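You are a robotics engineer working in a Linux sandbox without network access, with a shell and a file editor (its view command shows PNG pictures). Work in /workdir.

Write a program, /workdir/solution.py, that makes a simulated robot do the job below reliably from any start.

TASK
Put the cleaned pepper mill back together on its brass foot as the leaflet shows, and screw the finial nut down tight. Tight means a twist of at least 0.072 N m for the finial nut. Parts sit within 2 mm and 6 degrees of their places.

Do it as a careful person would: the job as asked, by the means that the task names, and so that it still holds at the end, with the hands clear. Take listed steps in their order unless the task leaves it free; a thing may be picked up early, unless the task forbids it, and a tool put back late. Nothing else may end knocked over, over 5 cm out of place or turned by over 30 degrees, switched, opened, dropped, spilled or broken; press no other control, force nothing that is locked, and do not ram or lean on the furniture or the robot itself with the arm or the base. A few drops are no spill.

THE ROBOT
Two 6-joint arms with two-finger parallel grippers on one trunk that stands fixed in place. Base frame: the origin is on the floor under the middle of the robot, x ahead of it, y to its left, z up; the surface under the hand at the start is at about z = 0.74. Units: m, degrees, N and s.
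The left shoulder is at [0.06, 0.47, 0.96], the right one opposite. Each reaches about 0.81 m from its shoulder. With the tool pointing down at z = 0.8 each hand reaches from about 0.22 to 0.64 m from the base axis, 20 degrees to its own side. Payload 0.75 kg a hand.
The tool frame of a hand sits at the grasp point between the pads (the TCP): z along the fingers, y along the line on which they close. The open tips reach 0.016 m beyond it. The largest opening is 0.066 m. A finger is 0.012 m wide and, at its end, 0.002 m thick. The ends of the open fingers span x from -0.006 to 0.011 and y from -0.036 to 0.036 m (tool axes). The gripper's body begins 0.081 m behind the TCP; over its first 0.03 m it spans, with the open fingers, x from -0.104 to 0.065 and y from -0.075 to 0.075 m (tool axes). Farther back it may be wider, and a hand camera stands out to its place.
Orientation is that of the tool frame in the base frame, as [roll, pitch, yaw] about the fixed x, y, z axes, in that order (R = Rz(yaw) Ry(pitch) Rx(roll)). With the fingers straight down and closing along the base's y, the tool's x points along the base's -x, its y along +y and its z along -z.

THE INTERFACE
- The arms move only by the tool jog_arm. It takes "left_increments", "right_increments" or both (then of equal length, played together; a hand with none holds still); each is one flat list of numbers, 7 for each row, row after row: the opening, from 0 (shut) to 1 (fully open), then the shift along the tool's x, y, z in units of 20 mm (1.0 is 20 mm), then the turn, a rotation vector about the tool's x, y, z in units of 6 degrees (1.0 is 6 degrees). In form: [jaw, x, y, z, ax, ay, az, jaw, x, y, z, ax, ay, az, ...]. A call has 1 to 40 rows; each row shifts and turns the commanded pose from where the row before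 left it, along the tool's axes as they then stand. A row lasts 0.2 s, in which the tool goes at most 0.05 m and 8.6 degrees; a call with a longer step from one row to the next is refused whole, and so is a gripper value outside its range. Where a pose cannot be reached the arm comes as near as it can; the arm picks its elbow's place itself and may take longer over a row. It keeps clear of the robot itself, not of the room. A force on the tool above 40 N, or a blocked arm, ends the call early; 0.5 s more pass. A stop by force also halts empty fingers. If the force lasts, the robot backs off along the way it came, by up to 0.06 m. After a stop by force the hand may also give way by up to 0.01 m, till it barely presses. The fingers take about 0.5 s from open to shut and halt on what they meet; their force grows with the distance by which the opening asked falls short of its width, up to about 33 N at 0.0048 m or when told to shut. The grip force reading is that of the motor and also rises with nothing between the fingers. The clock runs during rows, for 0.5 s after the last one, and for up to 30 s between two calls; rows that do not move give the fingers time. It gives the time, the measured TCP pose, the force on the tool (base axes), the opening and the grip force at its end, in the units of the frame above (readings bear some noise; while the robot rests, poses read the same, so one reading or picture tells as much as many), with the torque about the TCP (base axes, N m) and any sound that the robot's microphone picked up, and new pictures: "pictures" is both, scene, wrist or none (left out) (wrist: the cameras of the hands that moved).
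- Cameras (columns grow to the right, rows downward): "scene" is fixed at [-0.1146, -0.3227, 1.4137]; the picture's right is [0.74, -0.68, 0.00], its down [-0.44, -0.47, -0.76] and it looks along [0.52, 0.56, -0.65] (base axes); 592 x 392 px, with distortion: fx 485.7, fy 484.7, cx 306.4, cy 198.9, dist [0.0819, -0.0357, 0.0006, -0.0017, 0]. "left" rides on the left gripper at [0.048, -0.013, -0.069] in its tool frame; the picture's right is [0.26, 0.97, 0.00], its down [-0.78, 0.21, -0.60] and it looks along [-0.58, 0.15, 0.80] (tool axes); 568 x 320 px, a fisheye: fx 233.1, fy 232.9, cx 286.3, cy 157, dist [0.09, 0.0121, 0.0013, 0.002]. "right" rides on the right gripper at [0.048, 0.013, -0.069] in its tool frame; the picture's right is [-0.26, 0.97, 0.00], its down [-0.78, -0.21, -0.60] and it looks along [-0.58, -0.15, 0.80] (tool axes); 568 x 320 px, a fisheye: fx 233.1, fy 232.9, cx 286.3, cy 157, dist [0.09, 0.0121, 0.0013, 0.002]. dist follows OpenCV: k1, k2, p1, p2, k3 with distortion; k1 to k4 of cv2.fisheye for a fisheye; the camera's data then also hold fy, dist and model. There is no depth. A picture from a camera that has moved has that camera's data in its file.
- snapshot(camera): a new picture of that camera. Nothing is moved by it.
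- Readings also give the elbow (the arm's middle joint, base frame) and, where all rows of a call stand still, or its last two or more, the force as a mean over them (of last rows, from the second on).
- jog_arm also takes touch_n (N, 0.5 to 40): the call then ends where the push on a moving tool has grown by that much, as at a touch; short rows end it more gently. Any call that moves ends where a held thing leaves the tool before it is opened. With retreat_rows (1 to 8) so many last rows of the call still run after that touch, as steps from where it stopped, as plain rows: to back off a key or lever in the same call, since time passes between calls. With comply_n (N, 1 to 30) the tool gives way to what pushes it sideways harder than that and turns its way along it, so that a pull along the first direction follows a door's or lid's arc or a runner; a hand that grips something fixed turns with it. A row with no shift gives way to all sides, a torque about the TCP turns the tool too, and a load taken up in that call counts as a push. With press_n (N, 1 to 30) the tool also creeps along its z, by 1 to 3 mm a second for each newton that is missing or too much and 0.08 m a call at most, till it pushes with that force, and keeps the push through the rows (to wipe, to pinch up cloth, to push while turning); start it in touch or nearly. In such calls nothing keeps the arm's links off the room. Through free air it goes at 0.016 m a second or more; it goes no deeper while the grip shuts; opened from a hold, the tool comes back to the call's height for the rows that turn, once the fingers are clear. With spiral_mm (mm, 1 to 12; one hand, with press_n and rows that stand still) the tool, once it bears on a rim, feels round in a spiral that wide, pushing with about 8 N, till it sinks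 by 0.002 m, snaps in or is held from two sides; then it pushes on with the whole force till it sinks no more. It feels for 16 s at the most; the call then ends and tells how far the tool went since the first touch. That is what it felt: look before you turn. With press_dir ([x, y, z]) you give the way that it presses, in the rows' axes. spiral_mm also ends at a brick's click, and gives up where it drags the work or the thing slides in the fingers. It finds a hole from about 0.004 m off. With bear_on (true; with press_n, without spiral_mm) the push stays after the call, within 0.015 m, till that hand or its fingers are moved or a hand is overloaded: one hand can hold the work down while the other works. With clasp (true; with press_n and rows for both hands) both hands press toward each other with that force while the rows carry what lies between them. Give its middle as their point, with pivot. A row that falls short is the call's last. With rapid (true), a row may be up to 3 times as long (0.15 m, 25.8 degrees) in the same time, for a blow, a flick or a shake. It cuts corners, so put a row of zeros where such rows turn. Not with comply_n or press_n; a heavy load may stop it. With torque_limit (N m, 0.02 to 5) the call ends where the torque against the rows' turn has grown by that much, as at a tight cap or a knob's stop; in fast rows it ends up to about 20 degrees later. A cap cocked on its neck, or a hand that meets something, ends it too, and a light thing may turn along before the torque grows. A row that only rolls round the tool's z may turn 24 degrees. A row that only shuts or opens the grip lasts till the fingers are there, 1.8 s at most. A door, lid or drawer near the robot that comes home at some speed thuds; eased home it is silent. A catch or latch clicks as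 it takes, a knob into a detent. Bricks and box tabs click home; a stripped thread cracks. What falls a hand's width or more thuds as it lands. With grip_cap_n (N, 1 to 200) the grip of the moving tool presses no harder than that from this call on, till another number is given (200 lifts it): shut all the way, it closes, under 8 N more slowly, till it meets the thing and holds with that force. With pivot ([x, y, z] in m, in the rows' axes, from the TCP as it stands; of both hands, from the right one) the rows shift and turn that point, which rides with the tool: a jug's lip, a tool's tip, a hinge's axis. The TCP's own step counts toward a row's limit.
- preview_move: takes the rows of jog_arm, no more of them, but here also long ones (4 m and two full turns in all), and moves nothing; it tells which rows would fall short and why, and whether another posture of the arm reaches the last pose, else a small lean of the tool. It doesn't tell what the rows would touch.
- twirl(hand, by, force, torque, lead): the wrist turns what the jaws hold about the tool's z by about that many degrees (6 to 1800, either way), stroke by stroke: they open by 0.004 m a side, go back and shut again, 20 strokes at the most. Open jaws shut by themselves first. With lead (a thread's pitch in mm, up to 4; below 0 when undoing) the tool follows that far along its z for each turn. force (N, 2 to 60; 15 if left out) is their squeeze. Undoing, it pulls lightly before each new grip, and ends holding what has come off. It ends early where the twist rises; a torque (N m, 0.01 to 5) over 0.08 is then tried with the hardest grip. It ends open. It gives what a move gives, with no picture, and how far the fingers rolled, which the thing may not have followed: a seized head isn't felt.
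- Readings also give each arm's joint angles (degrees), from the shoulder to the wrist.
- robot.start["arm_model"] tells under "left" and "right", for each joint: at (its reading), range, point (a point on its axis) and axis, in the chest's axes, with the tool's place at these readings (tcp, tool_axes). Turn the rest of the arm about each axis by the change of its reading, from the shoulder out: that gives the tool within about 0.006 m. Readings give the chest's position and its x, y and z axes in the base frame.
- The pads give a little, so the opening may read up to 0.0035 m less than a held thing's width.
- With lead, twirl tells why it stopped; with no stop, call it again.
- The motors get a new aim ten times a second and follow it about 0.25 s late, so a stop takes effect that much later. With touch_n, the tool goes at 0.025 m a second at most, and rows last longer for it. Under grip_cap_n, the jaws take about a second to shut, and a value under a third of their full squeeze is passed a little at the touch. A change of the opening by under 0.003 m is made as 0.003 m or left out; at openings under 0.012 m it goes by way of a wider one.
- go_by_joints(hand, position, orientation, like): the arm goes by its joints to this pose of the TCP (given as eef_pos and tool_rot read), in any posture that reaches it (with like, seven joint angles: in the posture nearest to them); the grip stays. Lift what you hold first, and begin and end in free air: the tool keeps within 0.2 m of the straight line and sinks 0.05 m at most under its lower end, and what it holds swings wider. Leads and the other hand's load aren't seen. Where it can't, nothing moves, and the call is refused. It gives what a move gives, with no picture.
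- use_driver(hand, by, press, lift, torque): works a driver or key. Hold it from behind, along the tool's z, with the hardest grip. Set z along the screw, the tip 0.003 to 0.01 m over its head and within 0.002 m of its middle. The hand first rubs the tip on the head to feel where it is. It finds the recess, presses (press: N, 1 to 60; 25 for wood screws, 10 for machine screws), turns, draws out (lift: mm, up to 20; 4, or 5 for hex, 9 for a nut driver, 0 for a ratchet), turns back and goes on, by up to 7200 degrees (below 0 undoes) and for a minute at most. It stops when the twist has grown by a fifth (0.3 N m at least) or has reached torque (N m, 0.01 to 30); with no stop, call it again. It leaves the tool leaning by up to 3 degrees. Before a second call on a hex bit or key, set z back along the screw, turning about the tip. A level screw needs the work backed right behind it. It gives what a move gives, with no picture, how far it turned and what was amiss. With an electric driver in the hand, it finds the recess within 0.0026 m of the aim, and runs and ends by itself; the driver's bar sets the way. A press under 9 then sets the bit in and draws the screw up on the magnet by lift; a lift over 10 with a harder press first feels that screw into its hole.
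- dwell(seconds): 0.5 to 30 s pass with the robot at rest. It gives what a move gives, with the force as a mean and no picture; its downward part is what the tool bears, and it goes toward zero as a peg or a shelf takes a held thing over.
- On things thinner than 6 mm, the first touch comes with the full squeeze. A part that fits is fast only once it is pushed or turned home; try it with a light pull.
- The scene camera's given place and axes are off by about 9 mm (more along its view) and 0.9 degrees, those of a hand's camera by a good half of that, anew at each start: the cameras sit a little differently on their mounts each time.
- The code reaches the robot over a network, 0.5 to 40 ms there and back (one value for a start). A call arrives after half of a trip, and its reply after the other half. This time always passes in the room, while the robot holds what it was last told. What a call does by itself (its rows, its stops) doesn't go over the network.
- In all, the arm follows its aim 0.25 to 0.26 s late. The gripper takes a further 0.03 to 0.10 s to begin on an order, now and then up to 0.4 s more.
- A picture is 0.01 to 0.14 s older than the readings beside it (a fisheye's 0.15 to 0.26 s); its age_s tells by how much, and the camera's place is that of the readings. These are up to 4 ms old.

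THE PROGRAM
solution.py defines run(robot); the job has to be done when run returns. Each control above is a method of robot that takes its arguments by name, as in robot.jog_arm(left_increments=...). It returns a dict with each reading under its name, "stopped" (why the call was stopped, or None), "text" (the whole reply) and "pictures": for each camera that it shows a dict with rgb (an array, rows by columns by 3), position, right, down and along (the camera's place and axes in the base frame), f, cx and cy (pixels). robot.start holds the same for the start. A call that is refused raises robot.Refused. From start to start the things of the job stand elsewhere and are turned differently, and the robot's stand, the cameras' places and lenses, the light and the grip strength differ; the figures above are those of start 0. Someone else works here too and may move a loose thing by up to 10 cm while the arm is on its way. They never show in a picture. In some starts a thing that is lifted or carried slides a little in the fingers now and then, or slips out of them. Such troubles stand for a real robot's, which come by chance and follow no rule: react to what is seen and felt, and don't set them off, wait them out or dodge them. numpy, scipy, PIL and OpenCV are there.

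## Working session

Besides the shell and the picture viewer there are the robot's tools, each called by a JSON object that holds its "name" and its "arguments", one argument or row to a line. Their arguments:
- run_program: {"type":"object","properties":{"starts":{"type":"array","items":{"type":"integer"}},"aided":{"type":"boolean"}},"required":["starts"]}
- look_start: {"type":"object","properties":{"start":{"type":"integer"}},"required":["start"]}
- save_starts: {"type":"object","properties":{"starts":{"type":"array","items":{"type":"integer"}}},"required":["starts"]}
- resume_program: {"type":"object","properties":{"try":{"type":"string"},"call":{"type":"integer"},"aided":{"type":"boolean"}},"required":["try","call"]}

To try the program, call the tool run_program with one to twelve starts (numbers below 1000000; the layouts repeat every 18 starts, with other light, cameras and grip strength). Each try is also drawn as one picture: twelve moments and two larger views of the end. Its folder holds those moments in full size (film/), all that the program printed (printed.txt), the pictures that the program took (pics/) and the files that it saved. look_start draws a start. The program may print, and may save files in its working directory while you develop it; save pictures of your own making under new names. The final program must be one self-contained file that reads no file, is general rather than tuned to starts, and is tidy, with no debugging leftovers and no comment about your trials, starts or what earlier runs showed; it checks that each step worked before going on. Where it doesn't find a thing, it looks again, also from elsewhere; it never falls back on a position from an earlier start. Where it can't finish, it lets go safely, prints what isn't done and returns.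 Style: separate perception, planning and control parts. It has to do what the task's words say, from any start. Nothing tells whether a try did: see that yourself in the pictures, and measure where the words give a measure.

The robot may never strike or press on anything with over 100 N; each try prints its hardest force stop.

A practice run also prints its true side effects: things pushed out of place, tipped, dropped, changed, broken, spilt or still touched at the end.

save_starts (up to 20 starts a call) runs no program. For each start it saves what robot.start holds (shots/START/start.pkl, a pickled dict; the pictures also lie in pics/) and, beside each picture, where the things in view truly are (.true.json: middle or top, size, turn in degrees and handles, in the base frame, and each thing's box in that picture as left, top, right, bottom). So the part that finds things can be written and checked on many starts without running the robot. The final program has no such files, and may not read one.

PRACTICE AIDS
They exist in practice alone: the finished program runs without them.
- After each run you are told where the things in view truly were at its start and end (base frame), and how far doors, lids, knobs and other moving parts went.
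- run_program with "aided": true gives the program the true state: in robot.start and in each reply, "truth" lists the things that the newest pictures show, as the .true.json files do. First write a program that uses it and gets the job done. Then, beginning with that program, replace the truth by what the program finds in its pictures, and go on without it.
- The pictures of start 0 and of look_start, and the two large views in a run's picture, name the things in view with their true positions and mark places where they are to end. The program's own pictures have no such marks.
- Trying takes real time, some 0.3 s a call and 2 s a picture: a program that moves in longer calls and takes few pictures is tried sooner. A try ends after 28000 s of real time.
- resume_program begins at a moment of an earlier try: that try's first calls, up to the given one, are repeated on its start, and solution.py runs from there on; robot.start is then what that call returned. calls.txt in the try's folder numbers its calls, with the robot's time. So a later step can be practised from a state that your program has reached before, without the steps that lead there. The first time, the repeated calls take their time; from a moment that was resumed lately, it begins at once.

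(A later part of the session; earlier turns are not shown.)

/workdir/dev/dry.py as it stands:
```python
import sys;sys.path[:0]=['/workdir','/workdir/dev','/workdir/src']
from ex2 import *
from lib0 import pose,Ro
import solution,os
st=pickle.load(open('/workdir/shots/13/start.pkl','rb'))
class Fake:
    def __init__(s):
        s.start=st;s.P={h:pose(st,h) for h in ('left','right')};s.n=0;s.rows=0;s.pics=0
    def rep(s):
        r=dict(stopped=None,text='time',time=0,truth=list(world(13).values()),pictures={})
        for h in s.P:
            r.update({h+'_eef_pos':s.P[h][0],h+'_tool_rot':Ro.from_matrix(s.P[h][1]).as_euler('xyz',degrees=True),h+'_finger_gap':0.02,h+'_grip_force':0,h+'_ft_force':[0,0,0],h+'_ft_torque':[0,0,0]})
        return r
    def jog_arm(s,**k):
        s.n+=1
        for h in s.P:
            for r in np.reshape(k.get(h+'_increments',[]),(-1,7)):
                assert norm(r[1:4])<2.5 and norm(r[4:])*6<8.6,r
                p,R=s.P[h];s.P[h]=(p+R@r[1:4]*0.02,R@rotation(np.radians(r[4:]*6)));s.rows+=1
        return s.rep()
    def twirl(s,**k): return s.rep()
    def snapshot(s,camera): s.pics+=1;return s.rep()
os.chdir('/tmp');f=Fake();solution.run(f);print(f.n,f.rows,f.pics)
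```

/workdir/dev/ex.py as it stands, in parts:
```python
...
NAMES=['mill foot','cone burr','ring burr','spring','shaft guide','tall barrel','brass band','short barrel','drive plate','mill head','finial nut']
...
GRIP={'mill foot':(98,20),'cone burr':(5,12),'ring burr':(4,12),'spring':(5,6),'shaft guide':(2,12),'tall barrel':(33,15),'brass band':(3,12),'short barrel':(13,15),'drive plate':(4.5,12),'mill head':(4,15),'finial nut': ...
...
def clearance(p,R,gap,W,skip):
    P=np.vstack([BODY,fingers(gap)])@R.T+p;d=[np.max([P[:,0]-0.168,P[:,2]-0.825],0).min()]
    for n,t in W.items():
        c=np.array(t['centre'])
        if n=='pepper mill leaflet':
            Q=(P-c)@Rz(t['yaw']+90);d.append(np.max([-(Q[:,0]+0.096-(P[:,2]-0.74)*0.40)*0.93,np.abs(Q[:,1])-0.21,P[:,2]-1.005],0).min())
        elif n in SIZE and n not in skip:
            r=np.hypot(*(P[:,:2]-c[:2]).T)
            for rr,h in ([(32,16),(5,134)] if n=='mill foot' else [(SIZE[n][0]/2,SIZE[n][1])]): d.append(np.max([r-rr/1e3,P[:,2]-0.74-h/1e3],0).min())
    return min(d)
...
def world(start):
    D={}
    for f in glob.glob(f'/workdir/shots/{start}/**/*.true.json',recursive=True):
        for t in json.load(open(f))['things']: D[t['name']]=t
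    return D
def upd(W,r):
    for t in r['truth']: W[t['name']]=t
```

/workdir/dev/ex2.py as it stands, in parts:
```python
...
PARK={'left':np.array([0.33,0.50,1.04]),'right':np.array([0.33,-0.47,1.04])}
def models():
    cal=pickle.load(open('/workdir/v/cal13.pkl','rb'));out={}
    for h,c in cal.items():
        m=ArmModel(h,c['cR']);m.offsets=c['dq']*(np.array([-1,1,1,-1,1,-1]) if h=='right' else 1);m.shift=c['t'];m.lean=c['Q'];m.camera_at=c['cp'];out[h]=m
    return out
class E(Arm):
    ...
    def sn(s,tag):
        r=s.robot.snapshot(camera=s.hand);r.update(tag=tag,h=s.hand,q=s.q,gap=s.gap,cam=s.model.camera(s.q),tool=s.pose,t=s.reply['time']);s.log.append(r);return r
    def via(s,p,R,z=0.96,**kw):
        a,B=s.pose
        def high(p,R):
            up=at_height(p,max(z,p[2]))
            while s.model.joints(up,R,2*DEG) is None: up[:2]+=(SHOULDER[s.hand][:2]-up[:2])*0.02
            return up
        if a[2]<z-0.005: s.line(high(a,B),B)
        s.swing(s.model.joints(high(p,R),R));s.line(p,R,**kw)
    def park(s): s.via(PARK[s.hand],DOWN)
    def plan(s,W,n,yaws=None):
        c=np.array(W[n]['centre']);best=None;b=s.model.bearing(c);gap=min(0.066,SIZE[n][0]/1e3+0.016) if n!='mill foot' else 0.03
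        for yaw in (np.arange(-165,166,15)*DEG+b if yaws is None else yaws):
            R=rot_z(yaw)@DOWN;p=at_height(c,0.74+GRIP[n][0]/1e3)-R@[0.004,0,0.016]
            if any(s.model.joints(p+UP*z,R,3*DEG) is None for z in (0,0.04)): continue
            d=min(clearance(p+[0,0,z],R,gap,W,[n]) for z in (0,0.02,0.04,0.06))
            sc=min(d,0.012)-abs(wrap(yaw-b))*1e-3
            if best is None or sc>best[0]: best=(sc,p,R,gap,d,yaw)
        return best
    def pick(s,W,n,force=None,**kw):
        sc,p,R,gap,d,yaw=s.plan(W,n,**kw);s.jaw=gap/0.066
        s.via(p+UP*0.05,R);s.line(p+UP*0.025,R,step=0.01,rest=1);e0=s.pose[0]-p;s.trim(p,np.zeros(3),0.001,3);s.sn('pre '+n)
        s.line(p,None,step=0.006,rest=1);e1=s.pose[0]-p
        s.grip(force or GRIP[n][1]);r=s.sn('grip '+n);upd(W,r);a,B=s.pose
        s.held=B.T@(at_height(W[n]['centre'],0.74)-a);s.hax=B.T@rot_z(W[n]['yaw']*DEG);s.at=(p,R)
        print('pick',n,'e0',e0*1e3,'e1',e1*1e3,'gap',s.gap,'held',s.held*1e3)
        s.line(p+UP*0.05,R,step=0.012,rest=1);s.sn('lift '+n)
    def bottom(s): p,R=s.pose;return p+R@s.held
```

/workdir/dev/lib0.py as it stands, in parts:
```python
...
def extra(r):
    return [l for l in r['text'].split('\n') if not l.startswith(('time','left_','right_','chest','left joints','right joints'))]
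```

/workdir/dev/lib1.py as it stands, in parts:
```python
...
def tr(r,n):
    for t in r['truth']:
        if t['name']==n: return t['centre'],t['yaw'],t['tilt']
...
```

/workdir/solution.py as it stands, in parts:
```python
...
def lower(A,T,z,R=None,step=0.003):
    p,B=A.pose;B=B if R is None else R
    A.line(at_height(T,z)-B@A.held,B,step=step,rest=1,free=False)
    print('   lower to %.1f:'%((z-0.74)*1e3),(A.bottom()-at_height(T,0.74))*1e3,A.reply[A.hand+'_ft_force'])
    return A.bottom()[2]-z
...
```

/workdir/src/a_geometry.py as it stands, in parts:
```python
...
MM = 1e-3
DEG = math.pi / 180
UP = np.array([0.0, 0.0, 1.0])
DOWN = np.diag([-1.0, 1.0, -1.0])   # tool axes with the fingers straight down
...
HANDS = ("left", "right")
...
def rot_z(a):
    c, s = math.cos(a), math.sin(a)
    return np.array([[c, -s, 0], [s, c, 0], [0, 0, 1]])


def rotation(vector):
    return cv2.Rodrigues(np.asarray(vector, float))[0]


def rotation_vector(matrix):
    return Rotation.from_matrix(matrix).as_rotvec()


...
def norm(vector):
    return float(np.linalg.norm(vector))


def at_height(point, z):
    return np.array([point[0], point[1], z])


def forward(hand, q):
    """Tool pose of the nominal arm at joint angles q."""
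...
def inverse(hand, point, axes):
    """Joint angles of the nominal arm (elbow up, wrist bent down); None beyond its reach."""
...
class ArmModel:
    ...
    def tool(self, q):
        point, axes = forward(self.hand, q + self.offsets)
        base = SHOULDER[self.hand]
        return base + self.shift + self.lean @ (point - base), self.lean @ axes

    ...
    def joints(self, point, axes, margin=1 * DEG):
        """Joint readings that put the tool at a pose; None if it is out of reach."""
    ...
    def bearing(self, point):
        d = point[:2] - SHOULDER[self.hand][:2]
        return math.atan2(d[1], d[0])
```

```bash
cd /workdir; awk '/pick drive/{exit} {print}' runs/010_start13/printed.txt | cut -c1-110 | sed 's/ \[[-0-9., ]*,[-0-9., ]*\]$//' | awk '/lower to/{printf "%s;", $0; next} {print}' | sed 's/  */ /g; s/lower to//g' | cut -c1-420
```

```text
pick mill foot e0 [ 0.85 -0.54 27.73] e1 [ 0.37 -0.35 2.37] gap 0.0056 held [ 4.39 -1.58 112.78]
  -3.0: [ 3.54 -0.4 -0.01];pick cone burr e0 [ 0.83 1.23 24.83] e1 [0.53 0.29 0. ] gap 0.0212 held [ 1.94 -0.53 18.88]
[0.319, -0.01, 0.807] -60.0
 [5.29 1.41 1.25] trim 0.53
  127.4: [ 1.79 0.96 127.16];  119.2: [ 0.17 -0.09 120.32];  112.3: [ 3.07 1.75 112.25];  104.2: [ 1.19 0.19 105.4 ];  97.4: [ 2.89 0.37 100.13];  92.1: [ 3.1 0.3 96.17];  88.2: [ 3.4 0.35 92.31];  84.3: [ 3.67 0.27 88.14];  80.1: [ 3.83 0.35 83.09];  75.1: [ 4.12 0.11 80.16]; ([0.322, -0.01, 0.829], 27.0, 5)
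 wiggle 0.0015 4 [ 3.93 0.96 77.58]
  69.6: [ 4.92 0.21 76.16]; ([0.323, -0.009, 0.826], 27.0, 5)
 wiggle 0.0015 4 [ 4.75 -0.27 73.62]
  65.6: [ 5.22 -0.23 71.5 ]; ([0.323, -0.01, 0.821], 27.0, 5)
 wiggle 0.0015 4 [ 5.32 -0.3 69.24]
  61.2: [ 5.81 -0.63 66.86]; ([0.323, -0.01, 0.817], 27.0, 5)
 wiggle 0.0015 4 [ 5.69 0.16 63.38]
  55.4: [ 6.75 -0.53 60.21]; ([0.324, -0.01, 0.811], 26.0, 5)
 wiggle 0.0015 4 [ 5.96 0.09 59.04]
 wiggle 0.0025 8 [ 6.31 0.63 57.3 ]
 ([0.324, -0.008, 0.807], 24.0, 5) ([0.324, -0.009, 0.807], -65.0, 0)
[]
 DONE ([0.324, -0.009, 0.76], 25.0, 0) ([0.324, -0.008, 0.807], -65.0, 0)
pick ring burr e0 [ 0.6 1.18 24.47] e1 [1.22 1.69 1.09] gap 0.031 held [ 3.63 -0.31 20.4 ]
[0.324, -0.008, 0.807] -65.0
 [0.1 0.75 1.32] trim 0.34
  129.1: [ -0.51 0.26 128.48];  120.5: [ -0.47 0.16 119.91];  111.9: [ -0.09 0.52 111.77];  103.8: [ -0.42 0.63 103.87];  95.9: [ 0.15 1.29 96.44];  88.4: [-0.32 0.45 87.89];  79.9: [-0.08 0.64 80.17];  72.2: [-0.01 0.75 72.36];  64.4: [ 0.05 0.87 64.66];  56.7: [-0.18 0.88 56.95];  49.0: [-0.55 -0.15 48.3 ];  41.6: [ 0.24 0.82 41.74]; ([0.324, -0.006, 0.788], 169.0, 1) ([0.324, -0.008, 0.807], -65.0, 0)
[]
 DONE ([0.324, -0.009, 0.759], 168.0, 0) ([0.324, -0.008, 0.807], -65.0, 0)
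pick spring e0 [ 0.8 -1.28 25.51] e1 [ 0.9 -0.83 -0.01] gap 0.0127 held [ 4.74 -0.31 19.3 ]
[0.324, -0.008, 0.807] -65.0
 [ 2.74 2.11 -1.53] trim 0.64
  129.5: [ 3.89 1.92 134.35]; ([0.328, -0.007, 0.882], 142.0, 2)
 wiggle 0.0015 4 [ 3.8 1.33 134.27]
 wiggle 0.0025 8 [ 2. 2.71 127.45]
  119.4: [ 1.36 2.53 122.22];  114.2: [ 2.23 0.81 122.03]; ([0.326, -0.008, 0.87], 142.0, 3)
 wiggle 0.0015 4 [ 0.3 1.01 112.99]
  105.0: [ 0.98 0.5 106.17];  98.2: [ 0.87 -0.18 99.95];  92.0: [ 1.13 0.07 92.25];  84.2: [ 1.31 0.92 84.25];  76.2: [ 1.44 0.64 78.62];  70.6: [ 2.94 -0.33 75.33]; ([0.326, -0.01, 0.823], 141.0, 8)
 wiggle 0.0015 4 [ 1.93 0.97 71.34]
  63.3: [ 2.94 0.39 70.36]; ([0.326, -0.009, 0.818], 142.0, 9)
 wiggle 0.0015 4 [ 4.08 -0.32 66.32]
  58.3: [ 4.28 -1.58 64.33]; ([0.327, -0.011, 0.812], 143.0, 10)
 wiggle 0.0015 4 [ 3.77 -0.95 62.25]
  54.3: [ 4.07 -1.66 61.28]; ([0.327, -0.011, 0.809], 144.0, 11)
 wiggle 0.0015 4 [ 4.09 -1.64 60.01]
 wiggle 0.0025 8 [ 4.22 -1. 59.04]
 ([0.326, -0.01, 0.807], 144.0, 11) ([0.326, -0.01, 0.808], -72.0, 2)
[]
 DONE ([0.328, -0.01, 0.777], 158.0, 0) ([0.328, -0.009, 0.807], -72.0, 0)
pick shaft guide e0 [ 2.96 0.62 24.55] e1 [ 0.3 1.39 -0.18] gap 0.0361 held [ 1.44 -0.72 16.79]
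[0.328, -0.009, 0.807] -72.0
 [ 0.6 -0.37 0.87] trim 0.42
  131.1: [ 0.08 0.19 131.06];  123.1: [ 0.8 -0.59 124.19];  116.2: [ 0.62 -0.39 116.21];  108.2: [ 0.81 -0.63 109.62];  101.6: [ 0.92 -0.71 103.05];  95.0: [ 1.03 -0.69 95.87];  87.9: [ 1.15 -0.75 89.01];  81.0: [ 0.23 -0.27 80.82];  72.8: [ 0.11 -0.51 73.63];  65.6: [ 0.7 -1.36 66.54];  58.5: [ 0.61 -0.79 59.37];  51.4: [ 0.5 -0.76 52.2 ];  45.2: [ 0.47 -0.68 46. ]; ([0.328, -0.009, 0.79], 60.0, 2) ([0.328, -0.009, 
[]
 DONE ([0.328, -0.009, 0.789], 60.0, 0) ([0.328, -0.009, 0.807], -72.0, 0)
pick tall barrel e0 [ 1.79 -0.14 24.56] e1 [ 1.49 -0.45 0.54] gap 0.0502 held [ 4.96 -0.98 51.39]
[0.328, -0.009, 0.807] -72.0
 [ 1.15 1.1 -5.84] trim 0.64
  124.5: [ 1.92 1.23 126.01];  118.0: [ 0.72 0.72 118.93];  110.9: [ 1.06 0.61 112.82];  104.8: [ 1.28 -0.04 107.45];  99.5: [ 0.37 0.49 99.97];  92.0: [ 2.26 1.27 92.39];  84.4: [ 1.1 0.49 84.81];  76.8: [ 0.92 0.85 78.22];  70.2: [ 1. 0.12 72.15];  64.2: [ 1.94 0.78 66.48];  58.5: [ 1.25 0.96 59.72];  51.7: [ 1.63 0.02 53.65];  45.7: [ 1.59 0.77 47.01];  39.0: [ 1.14 0.25 41.22];  33.2: [ 2.13 -0.1 35.87];  27.9: [
 wiggle 0.0015 4 [ 2.37 -0.93 19.95]
 wiggle 0.0025 8 [ 1.41 -0.27 19.03]
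 ([0.325, -0.009, 0.783], -28.0, 6) ([0.327, -0.009, 0.807], -70.0, 0)
[]
 DONE ([0.327, -0.008, 0.776], -28.0, 0) ([0.327, -0.009, 0.807], -70.0, 0)
pick brass band e0 [ 1.7 -2.02 24.9 ] e1 [0.45 0.48 0.01] gap 0.0526 held [ 3.57 -0.32 17.78]
[0.327, -0.009, 0.807] -70.0
 [ 0.89 1.77 -1.97] trim 0.13
  125.0: [ 1.08 1.32 122.44];  114.4: [ 1.33 1.69 110.72];  102.7: [ 1.39 1.8 99.99];  92.0: [ 0.98 1.9 88.68];  80.7: [ 0.82 3.16 76.16];  68.2: [ 1.81 1.27 65.18];  57.2: [ 0.68 1.04 55.24];  47.2: [ 1.27 -0.28 53.6 ]; ([0.328, -0.01, 0.8], 16.0, 1)
 wiggle 0.0015 4 [ 1.46 -3.65 52.79]
 wiggle 0.0025 8 [ 1.91 -4.72 51.1 ]
 ([0.328, -0.013, 0.8], 20.0, 1) ([0.328, -0.012, 0.807], -72.0, 0)
[]
 DONE ([0.328, -0.013, 0.8], 21.0, 0) ([0.328, -0.012, 0.807], -72.0, 0)
pick short barrel e0 [-0.06 1.08 24.54] e1 [-0.27 0.49 0.61] gap 0.054 held [ 2.95 0.35 27.86]
[0.328, -0.012, 0.807] -72.0
 [ 1.3 -0.92 3.23] trim 1.74
  131.0: [ 0.64 -1.02 132.17];  124.2: [ 1.2 -0.34 128.5 ];  120.5: [ 0.91 -0.75 122.64];  114.6: [ 0.61 -1.68 113.37];  105.4: [ 1.1 -0.67 108.93];  100.9: [ 0.95 -1.43 101.21];  93.2: [ 1.42 -0.46 97.4 ];  89.4: [ 1.09 -1.53 89.62];  81.6: [ 1.79 -0.92 85.89];  77.9: [ 1.36 -1.2 79.07];  71.1: [ 1.6 -0.87 75.29];  67.3: [ 1.26 -1.36 71.11];  63.1: [ 1.24 -1.1 67.71]; ([0.329, -0.013, 0.823], 109.0, 5)
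 wiggle 0.0015 4 [ 0.96 -1.82 64.08]
  56.1: [ 2.35 1.48 63.04]; ([0.33, -0.011, 0.818], 109.0, 6)
 wiggle 0.0015 4 [ 1.07 1.59 61.47]
 wiggle 0.0025 8 [ 0.15 0.98 60.01]
 ([0.327, -0.012, 0.816], 110.0, 1) ([0.328, -0.012, 0.807], -72.0, 0)
[]
 DONE ([0.327, -0.012, 0.815], 110.0, 0) ([0.328, -0.012, 0.807], -72.0, 0)
```

View /workdir/runs/010_start13/film.png

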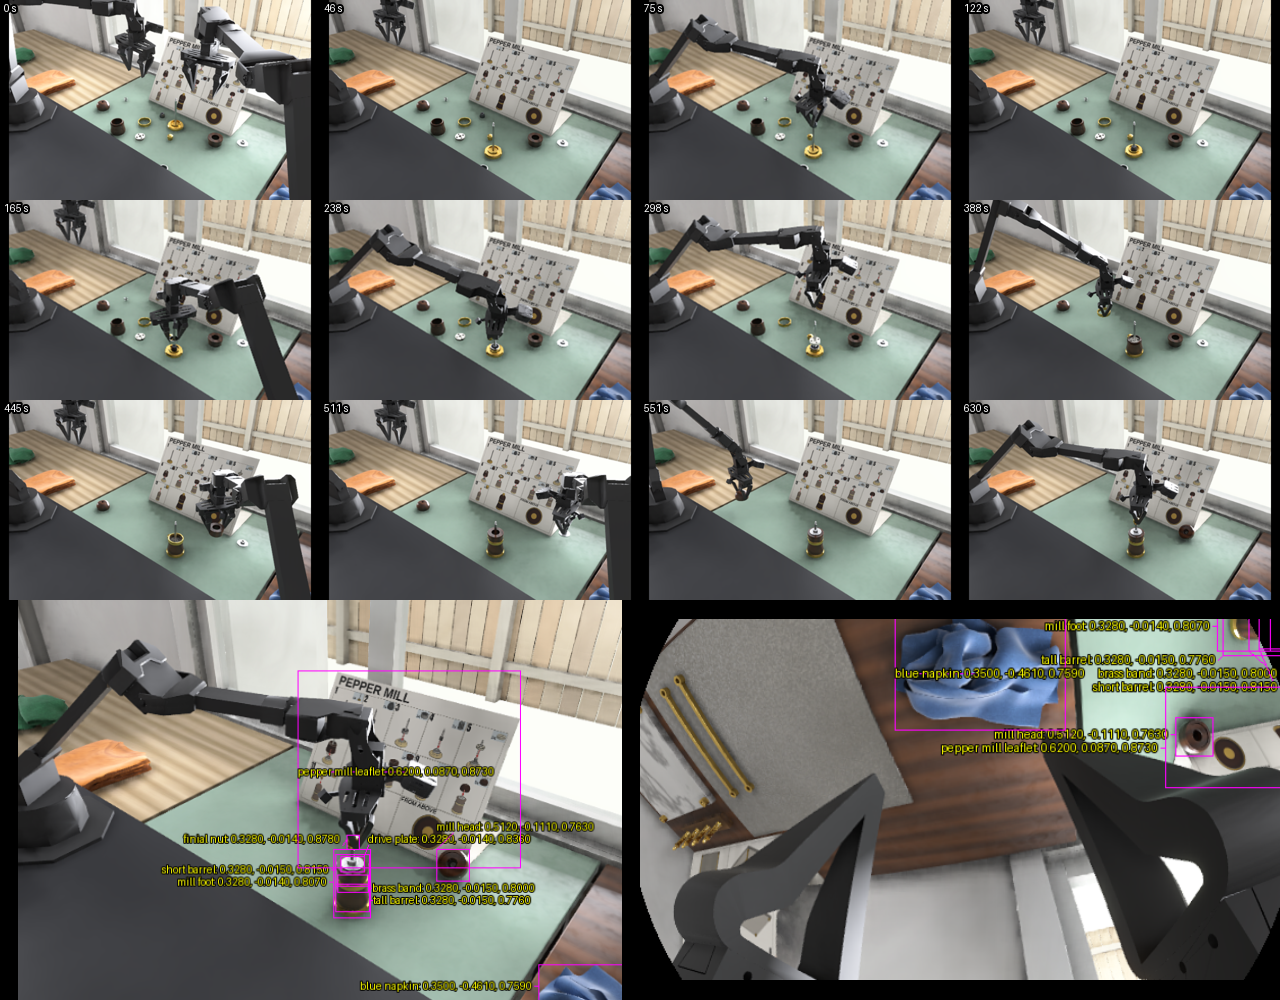

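```bash
cd /workdir; cat > src/e_arm.py <<'E'
from a_geometry import *
# =====================================================================
# Control: one arm
# =====================================================================

class Trouble(Exception):
    """A step did not go as planned."""


class Arm:
    """Moves one arm in the calibrated frame and makes up for its joints' friction.

    A joint rests anywhere within a dead band round its command. `centre` is the command's lead
    over the joint in the middle of that band, `slack` (-1 to 1) the place in the band.
    """

    FRICTION = np.array([0.30, 0.60, 0.48, 0.17, 0.15, 0.22]) * DEG    # half of each dead band
    SAG = np.array([0, -0.45, 0, 0, -0.2, 0]) * DEG
    FULL_GAP = 0.066

    def __init__(self, robot, model):
        self.robot, self.model, self.hand = robot, model, model.hand
        self.jaw = 1.0
        self.centre = self.SAG.copy()
        self.read(robot.start)
        self.resync()

    def read(self, reply):
        self.reply = reply
        axes = Rotation.from_euler("xyz", reply[self.hand + "_tool_rot"], degrees=True).as_matrix()
        self.q = inverse(self.hand, np.array(reply[self.hand + "_eef_pos"]), axes)
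        self.gap = reply[self.hand + "_finger_gap"]

    def resync(self):
        """The robot has set its command to the measured pose."""
        self.aim = self.q.copy()
        self.centre = self.SAG.copy()
        self.slack = -self.centre / self.FRICTION * 0.6

    @property
    def pose(self):
        return self.model.tool(self.q)

    @property
    def intent(self):
        """The joint angles at which the arm would rest if nothing were in its way."""
        return self.aim - self.centre - self.slack * self.FRICTION

    def place_of(self, spot):
        point, axes = self.pose
        return point + axes @ spot

    def learn(self):
        """At rest in free air: take the present lag as the joints' own."""
        self.centre = self.aim - self.q - self.slack * self.FRICTION

    def send(self, aims, rest=0, **options):
        """Run the commanded joint angles through the aims, one row each; True unless stopped."""
        rows, (point, axes) = [], forward(self.hand, self.aim)
        for aim in list(aims) + [aims[-1] if len(aims) else self.aim] * rest:
            next_point, next_axes = forward(self.hand, aim)
            shift, turn = axes.T @ (next_point - point), rotation_vector(axes.T @ next_axes)
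            rows.append([self.jaw, *(shift / 0.02), *(turn / (6 * DEG))])
            self.slack = np.clip(self.slack + (aim - self.aim) / self.FRICTION, -1, 1)
            point, axes, self.aim = next_point, next_axes, aim
        for first in range(0, len(rows), 40):
            flat = [float(value) for row in rows[first:first + 40] for value in row]
            self.read(self.robot.jog_arm(**{self.hand + "_increments": flat}, pictures="none", **options))
            if self.reply["stopped"] or "out of reach" in self.reply["text"]:
                self.resync()
                return False
        return True

    def follow(self, path, **options):
        """Move the joints along a path, each led by its dead band."""
        aims, last, heading = [], self.intent, np.zeros(6)
        for q in path:
            moves = np.abs(q - last) > 0.07 * DEG
            heading, last = np.where(moves, np.sign(q - last), heading), np.where(moves, q, last)
            aims.append(q + self.centre + heading * self.FRICTION)
        return self.send(aims, **options)

    def straight_path(self, point, axes, step):
        start, start_axes = self.model.tool(self.intent)
        turn = np.zeros(3) if axes is None else rotation_vector(start_axes.T @ axes)
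        count = max(1, math.ceil(norm(point - start) / step), math.ceil(norm(turn) / (6 * DEG)))
        path = [self.model.joints(start + (point - start) * t, start_axes @ rotation(turn * t), margin=0)
                for t in np.arange(1, count + 1) / count]
        if any(q is None for q in path):
            raise Trouble("a straight move leaves the %s arm's reach" % self.hand)
        return path

    def line(self, point, axes=None, step=0.03, **options):
        """Move the tool on a straight line."""
        return self.follow(self.straight_path(point, axes, step), **options)

    def swing(self, goal, **options):
        """Move all joints evenly to the goal."""
        self.centre = self.SAG.copy()
        start = self.intent
        count = max(1, math.ceil(np.abs(goal - start).sum() / (7 * DEG)))
        return self.follow([start + (goal - start) * (i + 1) / count for i in range(count)], **options)

    def wrist_turns(self, shift, spot):
        """Turns of forearm, wrist and hand that shift a spot of the tool sideways and keep its heading."""
        point, axes = self.pose
        columns = []
        for joint in (3, 4, 5):
            p, a = self.model.tool(self.q + 1e-4 * np.eye(6)[joint])
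            columns.append([*(p + a @ spot - point - axes @ spot)[:2], rotation_vector(a @ axes.T)[2]])
        return np.r_[0, 0, 0, np.linalg.solve(np.array(columns).T / 1e-4, [shift[0], shift[1], 0])]

    def approach(self, target, axes, spot, height=0.024, tolerance=0.7 * MM):
        """Bring a spot of the tool down to the target in free air, correcting on the way."""
        for share, step in ((1.0, 0.02), (0.55, 0.006), (0.2, 0.004)):
            self.line(target + UP * height * share - axes @ spot, axes, step, rest=2)
            self.learn()
        self.trim(target, spot, 2 * tolerance, 2)
        self.sink(target, spot)
        return self.trim(target, spot, tolerance, 5)

    def trim(self, target, spot, tolerance, tries):
        """Bring a spot of the tool over the target by the wrist, whose steps are the finest."""
        for attempt in range(tries + 1):
            error = (target - self.place_of(spot))[:2]
            if norm(error) < tolerance or attempt == tries:
                self.learn()
                return norm(error)
            self.send([self.aim + self.wrist_turns(error, spot)], rest=1)

    def sink(self, target, spot, step=0.004):
        """Lower a spot of the tool to the target's height, steering by the wrist; gives the height that it lacks."""
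        point, axes = self.model.tool(self.intent)
        error = (target - self.place_of(spot))[:2]
        if norm(error) > 0.5 * MM:
            self.centre = self.centre + 0.7 * self.wrist_turns(error * min(1, 2 * MM / norm(error)), spot)
        self.follow(self.straight_path(point + UP * (target - point - axes @ spot)[2], None, step), rest=1)
        return (self.place_of(spot) - target)[2]

    def wiggle(self, spot, radius, twist, count=12):
        """Shake a spot of the tool about sideways, and twist, while the arm keeps its push."""
        rest = self.aim
        self.send([rest + self.wrist_turns(radius * np.array([math.cos(2.4 * i), math.sin(2.4 * i)]), spot)
                   + np.eye(6)[5] * twist * math.sin(0.8 * i) for i in range(count)] + [rest], rest=1)

    def grip(self, force):
        self.jaw = 0.0
        self.send([], rest=4, grip_cap_n=force)

    def open(self, gap):
        self.jaw = min(1.0, gap / self.FULL_GAP)
        self.send([], rest=2)
E
python3 - <<'E'
s=open('/workdir/src/e_arm.py').read()
s=s.replace("""        point, axes = self.model.tool(self.intent)
        error = (target - self.place_of(spot))[:2]
        if norm(error) > 0.5 * MM:
            self.centre = self.centre + 0.7 * self.wrist_turns(error * min(1, 2 * MM / norm(error)), spot)
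        self.follow(self.straight_path(point + UP * (target - point - axes @ spot)[2], None, step), rest=1)
""","""        point, axes = self.model.tool(self.intent)
        error = (target - self.place_of(spot))[:2]
        steer = self.wrist_turns(error * min(0.7, 1.5 * MM / norm(error)), spot) if norm(error) > 0.5 * MM else 0
        path = self.straight_path(point + UP * (target - point - axes @ spot)[2], None, step)
        self.follow([q + steer for q in path], rest=1)
""")
open('/workdir/src/e_arm.py','w').write(s)
s=open('/workdir/dev/ex2.py').read()
a=s.index("        s.via(p+UP*0.05,R)");b=s.index("        s.grip(force")
s=s[:a]+"""        s.via(p+UP*0.05,R);s.approach(p+UP*0.012,R,np.zeros(3),0.025,0.001);e0=s.pose[0]-p;s.sn('pre '+n)
        s.sink(p,np.zeros(3));e1=s.pose[0]-p
"""+s[b:]
open('/workdir/dev/ex2.py','w').write(s)
E
cat > solution.py <<'E'
import sys;sys.path.insert(0,'/workdir/dev')
from ex2 import *
SEAT=dict(zip(NAMES,[0,12,12,29,45,12,54,60.5,90,89,128]))
def lower(A,T,z):
    d=A.sink(at_height(T,z),A.held);e=(A.bottom()-at_height(T,0.74))*1e3
    print(' %.0f:(%.1f %.1f %.1f)'%((z-0.74)*1e3,e[0],e[1],d*1e3),end='')
    return d
def wiggle(A,T,r,yaw):
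    z=A.bottom()[2];A.wiggle(A.held,r,yaw*DEG);print(' W',(A.bottom()-at_height(T,0.74))*1e3,end='');return z-A.bottom()[2]
GRIP['tall barrel']=(35,20)
def run(robot):
    W=world(13);M=models();L,R=[E(robot,M[h]) for h in HANDS]
    try:
        for A in (L,R): A.line(at_height(A.pose[0],1.04));A.swing(A.model.joints(PARK[A.hand],DOWN))
        n='mill foot';L.pick(W,n,25,yaws=[W[n]['yaw']*DEG]);S=np.array([0.315,-0.01,0.74]);R2=rot_z(-60*DEG)@DOWN
        L.line(S+UP*0.045-R2@L.held,R2,step=0.02);L.approach(S+UP*0.008,R2,L.held,0.02,0.002);lower(L,S,0.737)
        L.open(0.03);L.line(L.pose[0]+UP*0.07,rest=1);upd(W,L.sn('foot'));L.jaw=1;L.park()
        for n in NAMES[1:]:
            upd(W,robot.snapshot(camera='scene'))
            A=R if W[n]['centre'][1]<0 else L
            A.pick(W,n,20);upd(W,robot.snapshot(camera='scene'));F=W['mill foot'];T=np.array(F['centre'])
            Rs=[rot_z((F['yaw']+90*k)*DEG)@A.hax.T for k in range(4)] if n in('cone burr','drive plate') else [rot_z(A.model.bearing(T))@DOWN]
            Rt=min(Rs,key=lambda B:abs(A.model.joints(at_height(T,0.89),B,-1)[5]))
            A.via(at_height(T,0.902)-Rt@A.held,Rt,z=0.90-(Rt@A.held)[2])
            e=A.approach(at_height(T,0.878),Rt,A.held);print('  trim %.2f z %.1f tilt %.1f'%(e*1e3,(A.bottom()[2]-0.878)*1e3,np.degrees(np.arccos(-(A.pose[1]@A.hax)[2,2]*-1))),end='');A.sn('hover '+n)
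            low=max(0.802+(Rt@A.held)[2],0.74+SEAT[n]/1e3-0.003);z=0.875
            while z>low+0.001:
                z=max(low,min(z,A.bottom()[2])-0.008)
                if lower(A,T,z)>0.0045:
                    r=A.sn('stall '+n);print(' S',tr(r,n),end='')
                    if wiggle(A,T,0.0015,4)<0.002 and wiggle(A,T,0.0025,8)<0.002: break
                    z=A.bottom()[2]
            r=A.sn('low '+n);print('\n  ',tr(r,n),tr(r,'mill foot'))
            if n=='finial nut': break
            A.open(A.gap+0.012);A.line(at_height(A.pose[0],0.90),step=0.015,rest=1);r=A.sn('done '+n);print('  DONE',tr(r,n),tr(r,'mill foot'))
            A.jaw=1;A.park()
        for i in range(4):
            r=robot.twirl(hand=A.hand,by=1080,force=20,torque=0.1,lead=0.8);print(r['text']);A.read(r);r=A.sn('twirl');print([tr(r,k) for k in (n,'mill head','mill foot')])
            if 'rose' in A.reply['text'] or A.reply['stopped']: break
        A.resync();A.jaw=1;A.line(A.pose[0]+UP*0.05)
    finally:
        pickle.dump(E.log,open('log.pkl','wb'))
E
python3 dev/dry.py 2>&1| tail -3 | cut -c1-200
```

```text
    Rt=min(Rs,key=lambda B:abs(A.model.joints(at_height(T,0.89),B,-1)[5]))
                               ~~~~~~~~~~~~~~~~~~~~~~~~~~~~~~~~~~~~~~^^^
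TypeError: 'NoneType' object is not subscriptable
```

{"name": "run_program", "arguments": {
  "starts": [13],
  "aided": true
}}

```text
start 13: the program ran to its end; ended at 636 s after 454 calls; force stops 0; side effects: none; picture: runs/011_start13/film.png
truly, at the start (base frame, m): mill foot middle [0.444, 0.077, 0.807], turned -33.0 degrees; cone burr middle [0.463, 0.162, 0.749], turned 61.0 degrees; ring burr middle [0.232, -0.036, 0.747], turned -77.0 degrees; spring middle [0.453, 0.373, 0.748], turned -167.0 degrees; shaft guide middle [0.305, 0.139, 0.744], turned 67.0 degrees; tall barrel middle [0.28, 0.233, 0.764], turned -15.0 degrees; brass band middle [0.382, 0.188, 0.746], turned 30.0 degrees; short barrel middle [0.455, -0.096, 0.754], turned 108.0 degrees; drive plate middle [0.519, -0.174, 0.746], turned -111.0 degrees; mill head middle [0.349, 0.406, 0.756], turned -34.0 degrees; finial nut middle [0.371, 0.046, 0.75], turned -2.0 degrees; pepper mill leaflet middle [0.62, 0.087, 0.873], turned -90.0 degrees; blue napkin middle [0.35, -0.461, 0.759], its own corners [[0.266, -0.464, 0.75], [0.344, -0.569, 0.742], [0.392, -0.362, 0.76], [0.319, -0.343, 0.743]], 21% lying open
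truly, at the end (base frame, m): mill foot middle [0.318, -0.012, 0.807], turned -67.0 degrees; tall barrel middle [0.318, -0.012, 0.776], turned -36.0 degrees; brass band middle [0.318, -0.012, 0.8], turned 3.0 degrees; short barrel middle [0.318, -0.012, 0.815], turned 103.0 degrees; mill head middle [0.319, -0.013, 0.847], turned -82.0 degrees; finial nut middle [0.318, -0.012, 0.878], turned -137.0 degrees; blue napkin middle [0.35, -0.461, 0.759], its own corners [[0.266, -0.464, 0.75], [0.344, -0.569, 0.742], [0.392, -0.362, 0.76], [0.319, -0.343, 0.743]], 21% lying open; pepper mill leaflet middle [0.62, 0.087, 0.873], turned -90.0 degrees
 commanded pose is now the measured one']
pick drive plate e0 [-0.59 -0.78 11.41] e1 [-2.71 -0.52 -2.07] gap 0.0167 held [ 4.6   0.32 17.62]
  trim 0.34 z -0.8 tilt 0.4 127:(-0.1 0.7 1.5) 119:(-0.7 -1.1 -1.0) 110:(-0.0 0.7 1.8) 102:(0.0 0.8 1.2) 94:(-0.2 -0.0 0.5) 87:(-0.1 0.3 2.8)
   ([0.315, -0.01, 0.836], -150.0, 0) ([0.315, -0.011, 0.807], -60.0, 0)
  DONE ([0.315, -0.011, 0.836], -150.0, 0) ([0.315, -0.011, 0.807], -60.0, 0)
pick mill head e0 [-0.24  0.43 11.62] e1 [ 1.23 -0.98  0.93] gap 0.0554 held [ 5.14 -0.43 20.64]
  trim 0.34 z -1.2 tilt 0.3 127:(0.9 -0.9 2.5) 119:(1.5 -1.6 5.7) S ([0.317, -0.013, 0.881], -83.0, 1) W [  0.03  -0.26 119.19] 111:(1.1 -1.2 5.2) S ([0.316, -0.013, 0.872], -82.0, 1) W [  0.75  -0.88 111.92] 104:(1.4 -1.4 5.9) S ([0.316, -0.013, 0.866], -81.0, 1) W [ -0.09   0.72 105.24] 97:(1.0 -0.7 4.7) S ([0.316, -0.012, 0.858], -80.0, 2) W [ 0.64 -0.15 97.65] 90:(0.9 -0.6 5.0) S ([0.316, -0.012, 0.851], -79.0, 2) W [ 0.66 -0.63 90.84] 86:(0.8 -0.9 4.7) S ([0.316, -0.012, 0.847], -79.0, 0) W [ 1.2  -1.21 90.66] W [ 2.52 -1.72 90.68]
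   ([0.317, -0.012, 0.847], -77.0, 0) ([0.317, -0.012, 0.807], -63.0, 0)
  DONE ([0.317, -0.012, 0.847], -77.0, 0) ([0.317, -0.012, 0.807], -63.0, 0)
pick finial nut e0 [ 0.9   0.04 14.03] e1 [5.5  1.16 3.44] gap 0.0205 held [ 8.37 -0.19 28.38]
  trim 0.65 z -3.2 tilt 1.3 127:(0.7 -0.7 6.2) S ([0.318, -0.013, 0.883], -103.0, 1) W [  0.1    0.74 129.46] 125:(0.6 -0.4 3.9)
   ([0.317, -0.013, 0.879], -103.0, 2) ([0.317, -0.012, 0.807], -63.0, 0)
time: 634.9
left_eef_pos: [0.3178, -0.0137, 0.9018]
left_tool_rot: [-176.6, 2.1, 59.1]
left_ft_force: [0.5, -0.4, 0.5]
left_mean force: [-1.44, 2.41, -0.26]
left_ft_torque: [0.1, 0.02, 0.03]
left_finger_gap: 0.0524
left_grip_force: 0.1
left_joint angles: [60.7, 45.5, 0.0, 49.6, 3.4, 86.8, -60.6]
left_elbow: [0.1851, 0.2471, 1.1281]
right_eef_pos: [0.3292, -0.4711, 1.0451]
right_tool_rot: [-179.1, 4.5, -179.4]
right_ft_force: [-0.6, -0.6, 0.0]
right_mean force: [-0.09, 0.0, -0.03]
right_ft_torque: [0.01, 0.01, -0.03]
right_finger_gap: 0.0658
right_grip_force: 0.0
right_joint angles: [0.4, -19.9, 0.0, 113.4, -0.9, 82.0, -0.1]
right_elbow: [0.014, -0.4699, 1.2619]
chest position: [0.0002, 0.0001, 0.9601]
chest axes: [[1.0, 0.0, 0.0], [0.0, 1.0, 0.0], [0.0, 0.0, 1.0]]
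fingers rolled: 32.0
strokes: 2
stopped: the twist at the wrist rose to the torque asked for
[([0.318, -0.012, 0.878], -137.0, 0), ([0.319, -0.013, 0.847], -82.0, 0), ([0.318, -0.012, 0.807], -67.0, 0)]
```

```bash
cd /workdir; awk '/pick drive/{exit} {print}' runs/011_start13/printed.txt | cut -c1-520; tail -12 runs/011_start13/calls.txt
```

```text
pick mill foot e0 [ 0.33 -0.02 11.34] e1 [0.07 0.06 0.39] gap 0.0056 held [  1.48  -0.67 110.32]
 -3:(0.3 -0.9 3.3)pick cone burr e0 [ 0.45 -0.19 11.95] e1 [ 0.78 -0.53  0.9 ] gap 0.0212 held [ 4.22  0.04 20.7 ]
  trim 0.33 z 0.0 tilt 0.3 127:(1.2 -0.9 2.4) 119:(0.5 -0.7 2.3) 111:(0.6 -0.0 2.5) 103:(0.6 0.1 1.0) 95:(0.6 -0.1 2.5) 87:(0.5 -0.1 2.3) 79:(0.1 0.4 2.4) 71:(0.2 0.3 2.0) 63:(0.3 0.4 1.9) 55:(0.8 0.7 2.2) 47:(0.1 0.5 2.0) 41:(0.0 0.7 2.0)
   ([0.315, -0.011, 0.792], 31.0, 1) ([0.315, -0.011, 0.807], -60.0, 0)
  DONE ([0.315, -0.011, 0.76], 31.0, 0) ([0.315, -0.011, 0.807], -60.0, 0)
pick ring burr e0 [ 0.57  0.68 11.49] e1 [-0.92 -0.03  0.51] gap 0.0311 held [ 4.68 -1.26 19.5 ]
  trim 0.15 z 0.8 tilt 0.8 127:(-0.1 -0.2 -0.5) 118:(0.1 0.0 -0.1) 110:(0.1 -0.4 -1.2) 101:(0.3 -0.1 -0.3) 93:(0.1 -0.0 -0.4) 84:(0.4 0.3 -0.5) 76:(0.0 0.3 -0.2) 68:(-0.2 -0.1 -0.0) 60:(-0.4 -0.6 -1.0) 51:(-0.3 -0.2 -0.7) 43:(0.2 0.2 -0.4)
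   ([0.314, -0.01, 0.789], 170.0, 1) ([0.315, -0.011, 0.807], -60.0, 0)
  DONE ([0.314, -0.011, 0.759], 168.0, 0) ([0.315, -0.011, 0.807], -60.0, 0)
pick spring e0 [ 0.43 -0.08 13.39] e1 [ 2.73 -0.59  0.13] gap 0.0127 held [ 5.74  0.02 20.46]
  trim 0.45 z 4.1 tilt 0.4 127:(0.2 -0.6 0.4) 119:(0.1 -0.1 0.1) 111:(0.5 -0.2 0.2) 103:(0.2 0.1 -1.3) 94:(0.0 0.2 0.4) 86:(0.1 0.6 -0.1) 78:(0.5 -0.0 -0.5) 69:(-0.0 0.2 -0.2) 61:(0.2 0.2 0.1) 53:(0.2 0.2 -0.1) 45:(-0.3 1.7 -1.8) 42:(1.0 0.1 -0.7)
   ([0.315, -0.012, 0.788], 141.0, 0) ([0.315, -0.011, 0.807], -60.0, 0)
  DONE ([0.315, -0.012, 0.777], 141.0, 0) ([0.315, -0.011, 0.807], -60.0, 0)
pick shaft guide e0 [-0.01 -0.66 11.96] e1 [ 1.76 -0.6   0.91] gap 0.0361 held [ 4.88 -0.79 18.  ]
  trim 0.27 z 1.3 tilt 0.3 127:(-1.1 -0.5 -0.3) 119:(-0.3 -0.4 -0.9) 110:(-0.3 0.0 -0.8) 101:(-0.2 0.0 0.1) 93:(-0.3 0.4 -1.0) 84:(0.0 0.4 -0.5) 76:(0.1 0.3 -0.4) 67:(-0.0 0.4 -0.8) 58:(0.1 0.2 -0.8) 50:(0.1 0.0 0.0) 44:(0.5 -0.0 0.8)
   ([0.315, -0.011, 0.789], 58.0, 0) ([0.315, -0.011, 0.807], -60.0, 0)
  DONE ([0.315, -0.011, 0.789], 58.0, 0) ([0.315, -0.011, 0.807], -60.0, 0)
pick tall barrel e0 [-0.3  -0.27 12.85] e1 [-0.21 -0.29 -0.05] gap 0.0505 held [ 3.51 -0.99 49.96]
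  trim 0.70 z 0.1 tilt 0.3 127:(-0.5 -0.3 1.2) 119:(0.7 -0.5 5.2) S ([0.316, -0.011, 0.888], -30.0, 0) W [  0.15   0.64 119.57] 112:(0.9 -1.1 4.2) 104:(0.6 -0.2 4.0) 96:(0.5 -0.2 4.2) 88:(0.1 0.4 4.6) S ([0.316, -0.011, 0.856], -30.0, 0) W [-0.11  2.17 88.03] 80:(1.6 -1.7 4.3) 72:(-0.6 -0.6 4.4) 64:(0.9 0.7 3.1) 56:(-0.3 -0.2 4.5) 48:(0.2 -1.0 3.8) 40:(0.2 -0.8 3.8) 32:(-0.4 0.0 4.6) S ([0.315, -0.011, 0.801], -29.0, 0) W [-0.44  1.24 32.88] 25:(0.3 0.8 2.8) 17:(0.2 -1.2 3.1) 12:(0.1 -0.0 3.5)
   ([0.315, -0.011, 0.779], -29.0, 1) ([0.315, -0.011, 0.807], -60.0, 0)
  DONE ([0.315, -0.011, 0.776], -29.0, 0) ([0.315, -0.011, 0.807], -60.0, 0)
pick brass band e0 [ 0.02  0.43 12.  ] e1 [-0.46  0.73 -0.08] gap 0.0527 held [ 4.45 -0.54 18.59]
  trim 0.58 z 0.4 tilt 0.4 127:(0.2 -1.5 3.6) 119:(0.3 0.1 3.4) 111:(0.5 0.1 3.6) 103:(-0.8 -0.2 3.0) 95:(-0.2 -0.2 3.7) 87:(0.1 -0.3 1.6) 79:(0.7 -0.3 3.2) 71:(0.2 0.4 2.7) 63:(0.9 -0.7 3.0) 55:(-0.4 -0.4 3.1) 51:(0.1 -0.4 3.5)
   ([0.315, -0.011, 0.8], 10.0, 1) ([0.315, -0.011, 0.807], -60.0, 0)
  DONE ([0.315, -0.011, 0.8], 10.0, 0) ([0.315, -0.011, 0.807], -60.0, 0)
pick short barrel e0 [-0.3   0.23 12.5 ] e1 [ 0.    0.04 -0.31] gap 0.0538 held [ 3.05  0.22 26.81]
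  trim 0.15 z 2.0 tilt 0.8 127:(0.9 0.9 1.8) 119:(0.1 0.5 2.4) 111:(-0.0 0.5 1.3) 103:(-0.0 0.5 1.8) 95:(0.1 0.7 1.3) 87:(-1.0 -1.8 -0.9) 78:(1.0 1.3 1.5) 70:(0.3 0.6 1.0) 62:(-0.6 -0.3 1.8) 57:(-0.3 0.2 3.3)
   ([0.315, -0.011, 0.816], 110.0, 0) ([0.315, -0.011, 0.807], -60.0, 0)
  DONE ([0.315, -0.011, 0.815], 110.0, 0) ([0.315, -0.011, 0.807], -60.0, 0)
  ! ['stopped in row 2 (right hand): the held thing left the tool; the commanded pose is now the measured one']
443 607.8 s jog_arm
444 609.1 s jog_arm
445 610.2 s jog_arm
446 610.2 s snapshot
447 611.6 s jog_arm
448 611.6 s snapshot
449 614.9 s jog_arm
450 615.9 s jog_arm
451 615.9 s snapshot
452 634.9 s twirl
453 634.9 s snapshot
454 635.8 s jog_arm
```

```bash
cd /workdir; python3 - <<'E'
import pickle
log=pickle.load(open('runs/011_start13/log.pkl','rb'))
i=[k for k,r in enumerate(log) if r.get('tag')=='done mill head'][0]
print([(r['t'],r.get('tag')) for r in log[i:i+6]])
E
grep -n -E ' 5[678][0-9]\.[0-9] s' runs/011_start13/calls.txt | cut -d: -f2 | tr '\n' ';'
cat >> dev/ex2.py <<'E'
def resume(arms,run):
    log=pickle.load(open(f'/workdir/runs/{run}/log.pkl','rb'))
    for A in arms:
        A.aim=[r for r in log if 'aim' in r and r['h']==A.hand and r['t']<=A.reply['time']+0.05][-1]['aim']
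        A.slack=np.clip((A.aim-A.q-A.centre)/A.FRICTION,-1,1)
    W=world(13)
    for r in log:
        if 'truth' in r and r['t']<=A.reply['time']+0.05: upd(W,r)
    return W
E
python3 - <<'E'
s=open('/workdir/dev/ex2.py').read()
s=s.replace("def plan(s,W,n,yaws=None):","def plan(s,W,n,yaws=None,gx=0.004):").replace("R@[0.004,0,0.016]","R@[gx,0,0.016]")
open('/workdir/dev/ex2.py','w').write(s)
s=open('/workdir/dev/ex.py').read()
s=s.replace("[(32,16),(5,134)]","[(32,16),(5,134),(29,t.get('stack',16))]")
open('/workdir/dev/ex.py','w').write(s)
E
cat > solution.py <<'E'
import sys;sys.path.insert(0,'/workdir/dev')
from ex2 import *
def lower(A,T,z):
    d=A.sink(at_height(T,z),A.held);e=(A.bottom()-at_height(T,0.74))*1e3
    print(' %.0f:(%.1f %.1f %.1f)'%((z-0.74)*1e3,e[0],e[1],d*1e3),end='')
    return d
def wiggle(A,T,r,yaw):
    z=A.bottom()[2];A.wiggle(A.held,r,yaw*DEG);print(' W',(A.bottom()-at_height(T,0.74))*1e3,end='');return z-A.bottom()[2]
GRIP['finial nut']=(4,20)
def run(robot):
    M=models();L,R=[E(robot,M[h]) for h in HANDS];W=resume((L,R),'011_start13')
    try:
        n='finial nut';A=L;W['mill foot']['stack']=123
        A.pick(W,n,20,gx=0.0005);upd(W,robot.snapshot(camera='scene'));F=W['mill foot'];T=np.array(F['centre'])
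        Rt=rot_z(A.model.bearing(T))@DOWN
        A.via(at_height(T,0.902)-Rt@A.held,Rt,z=0.90-(Rt@A.held)[2])
        e=A.approach(at_height(T,0.878),Rt,A.held);A.sn('hover '+n)
        lower(A,T,0.869);lower(A,T,0.864);wiggle(A,T,0.001,0)
        r=A.sn('low '+n);print('\n  ',tr(r,n),tr(r,'mill foot'))
        for i in range(4):
            r=robot.twirl(hand=A.hand,by=900,force=15,torque=0.1,lead=0.8);A.read(r);print(r['time'],extra(r),(A.bottom()-at_height(T,0.74))*1e3,np.degrees(A.q),A.gap);r=A.sn('twirl');print([tr(r,k) for k in (n,'mill head','mill foot')])
        A.resync();A.jaw=1;A.line(A.pose[0]+UP*0.05)
    finally:
        pickle.dump(E.log,open('log.pkl','wb'))
E
```

```text
[(569.1, 'done mill head'), (570.3, None), (577.2, None), (578.0, None), (586.5, None), (588.0, None)]
415 563.1 s jog_arm;416 566.5 s jog_arm;417 566.5 s snapshot;418 567.6 s jog_arm;419 569.1 s jog_arm;420 569.2 s snapshot;421 570.3 s jog_arm;422 577.2 s jog_arm;423 578.0 s jog_arm;424 578.0 s snapshot;425 586.5 s jog_arm;426 588.0 s jog_arm;427 589.1 s jog_arm;
```

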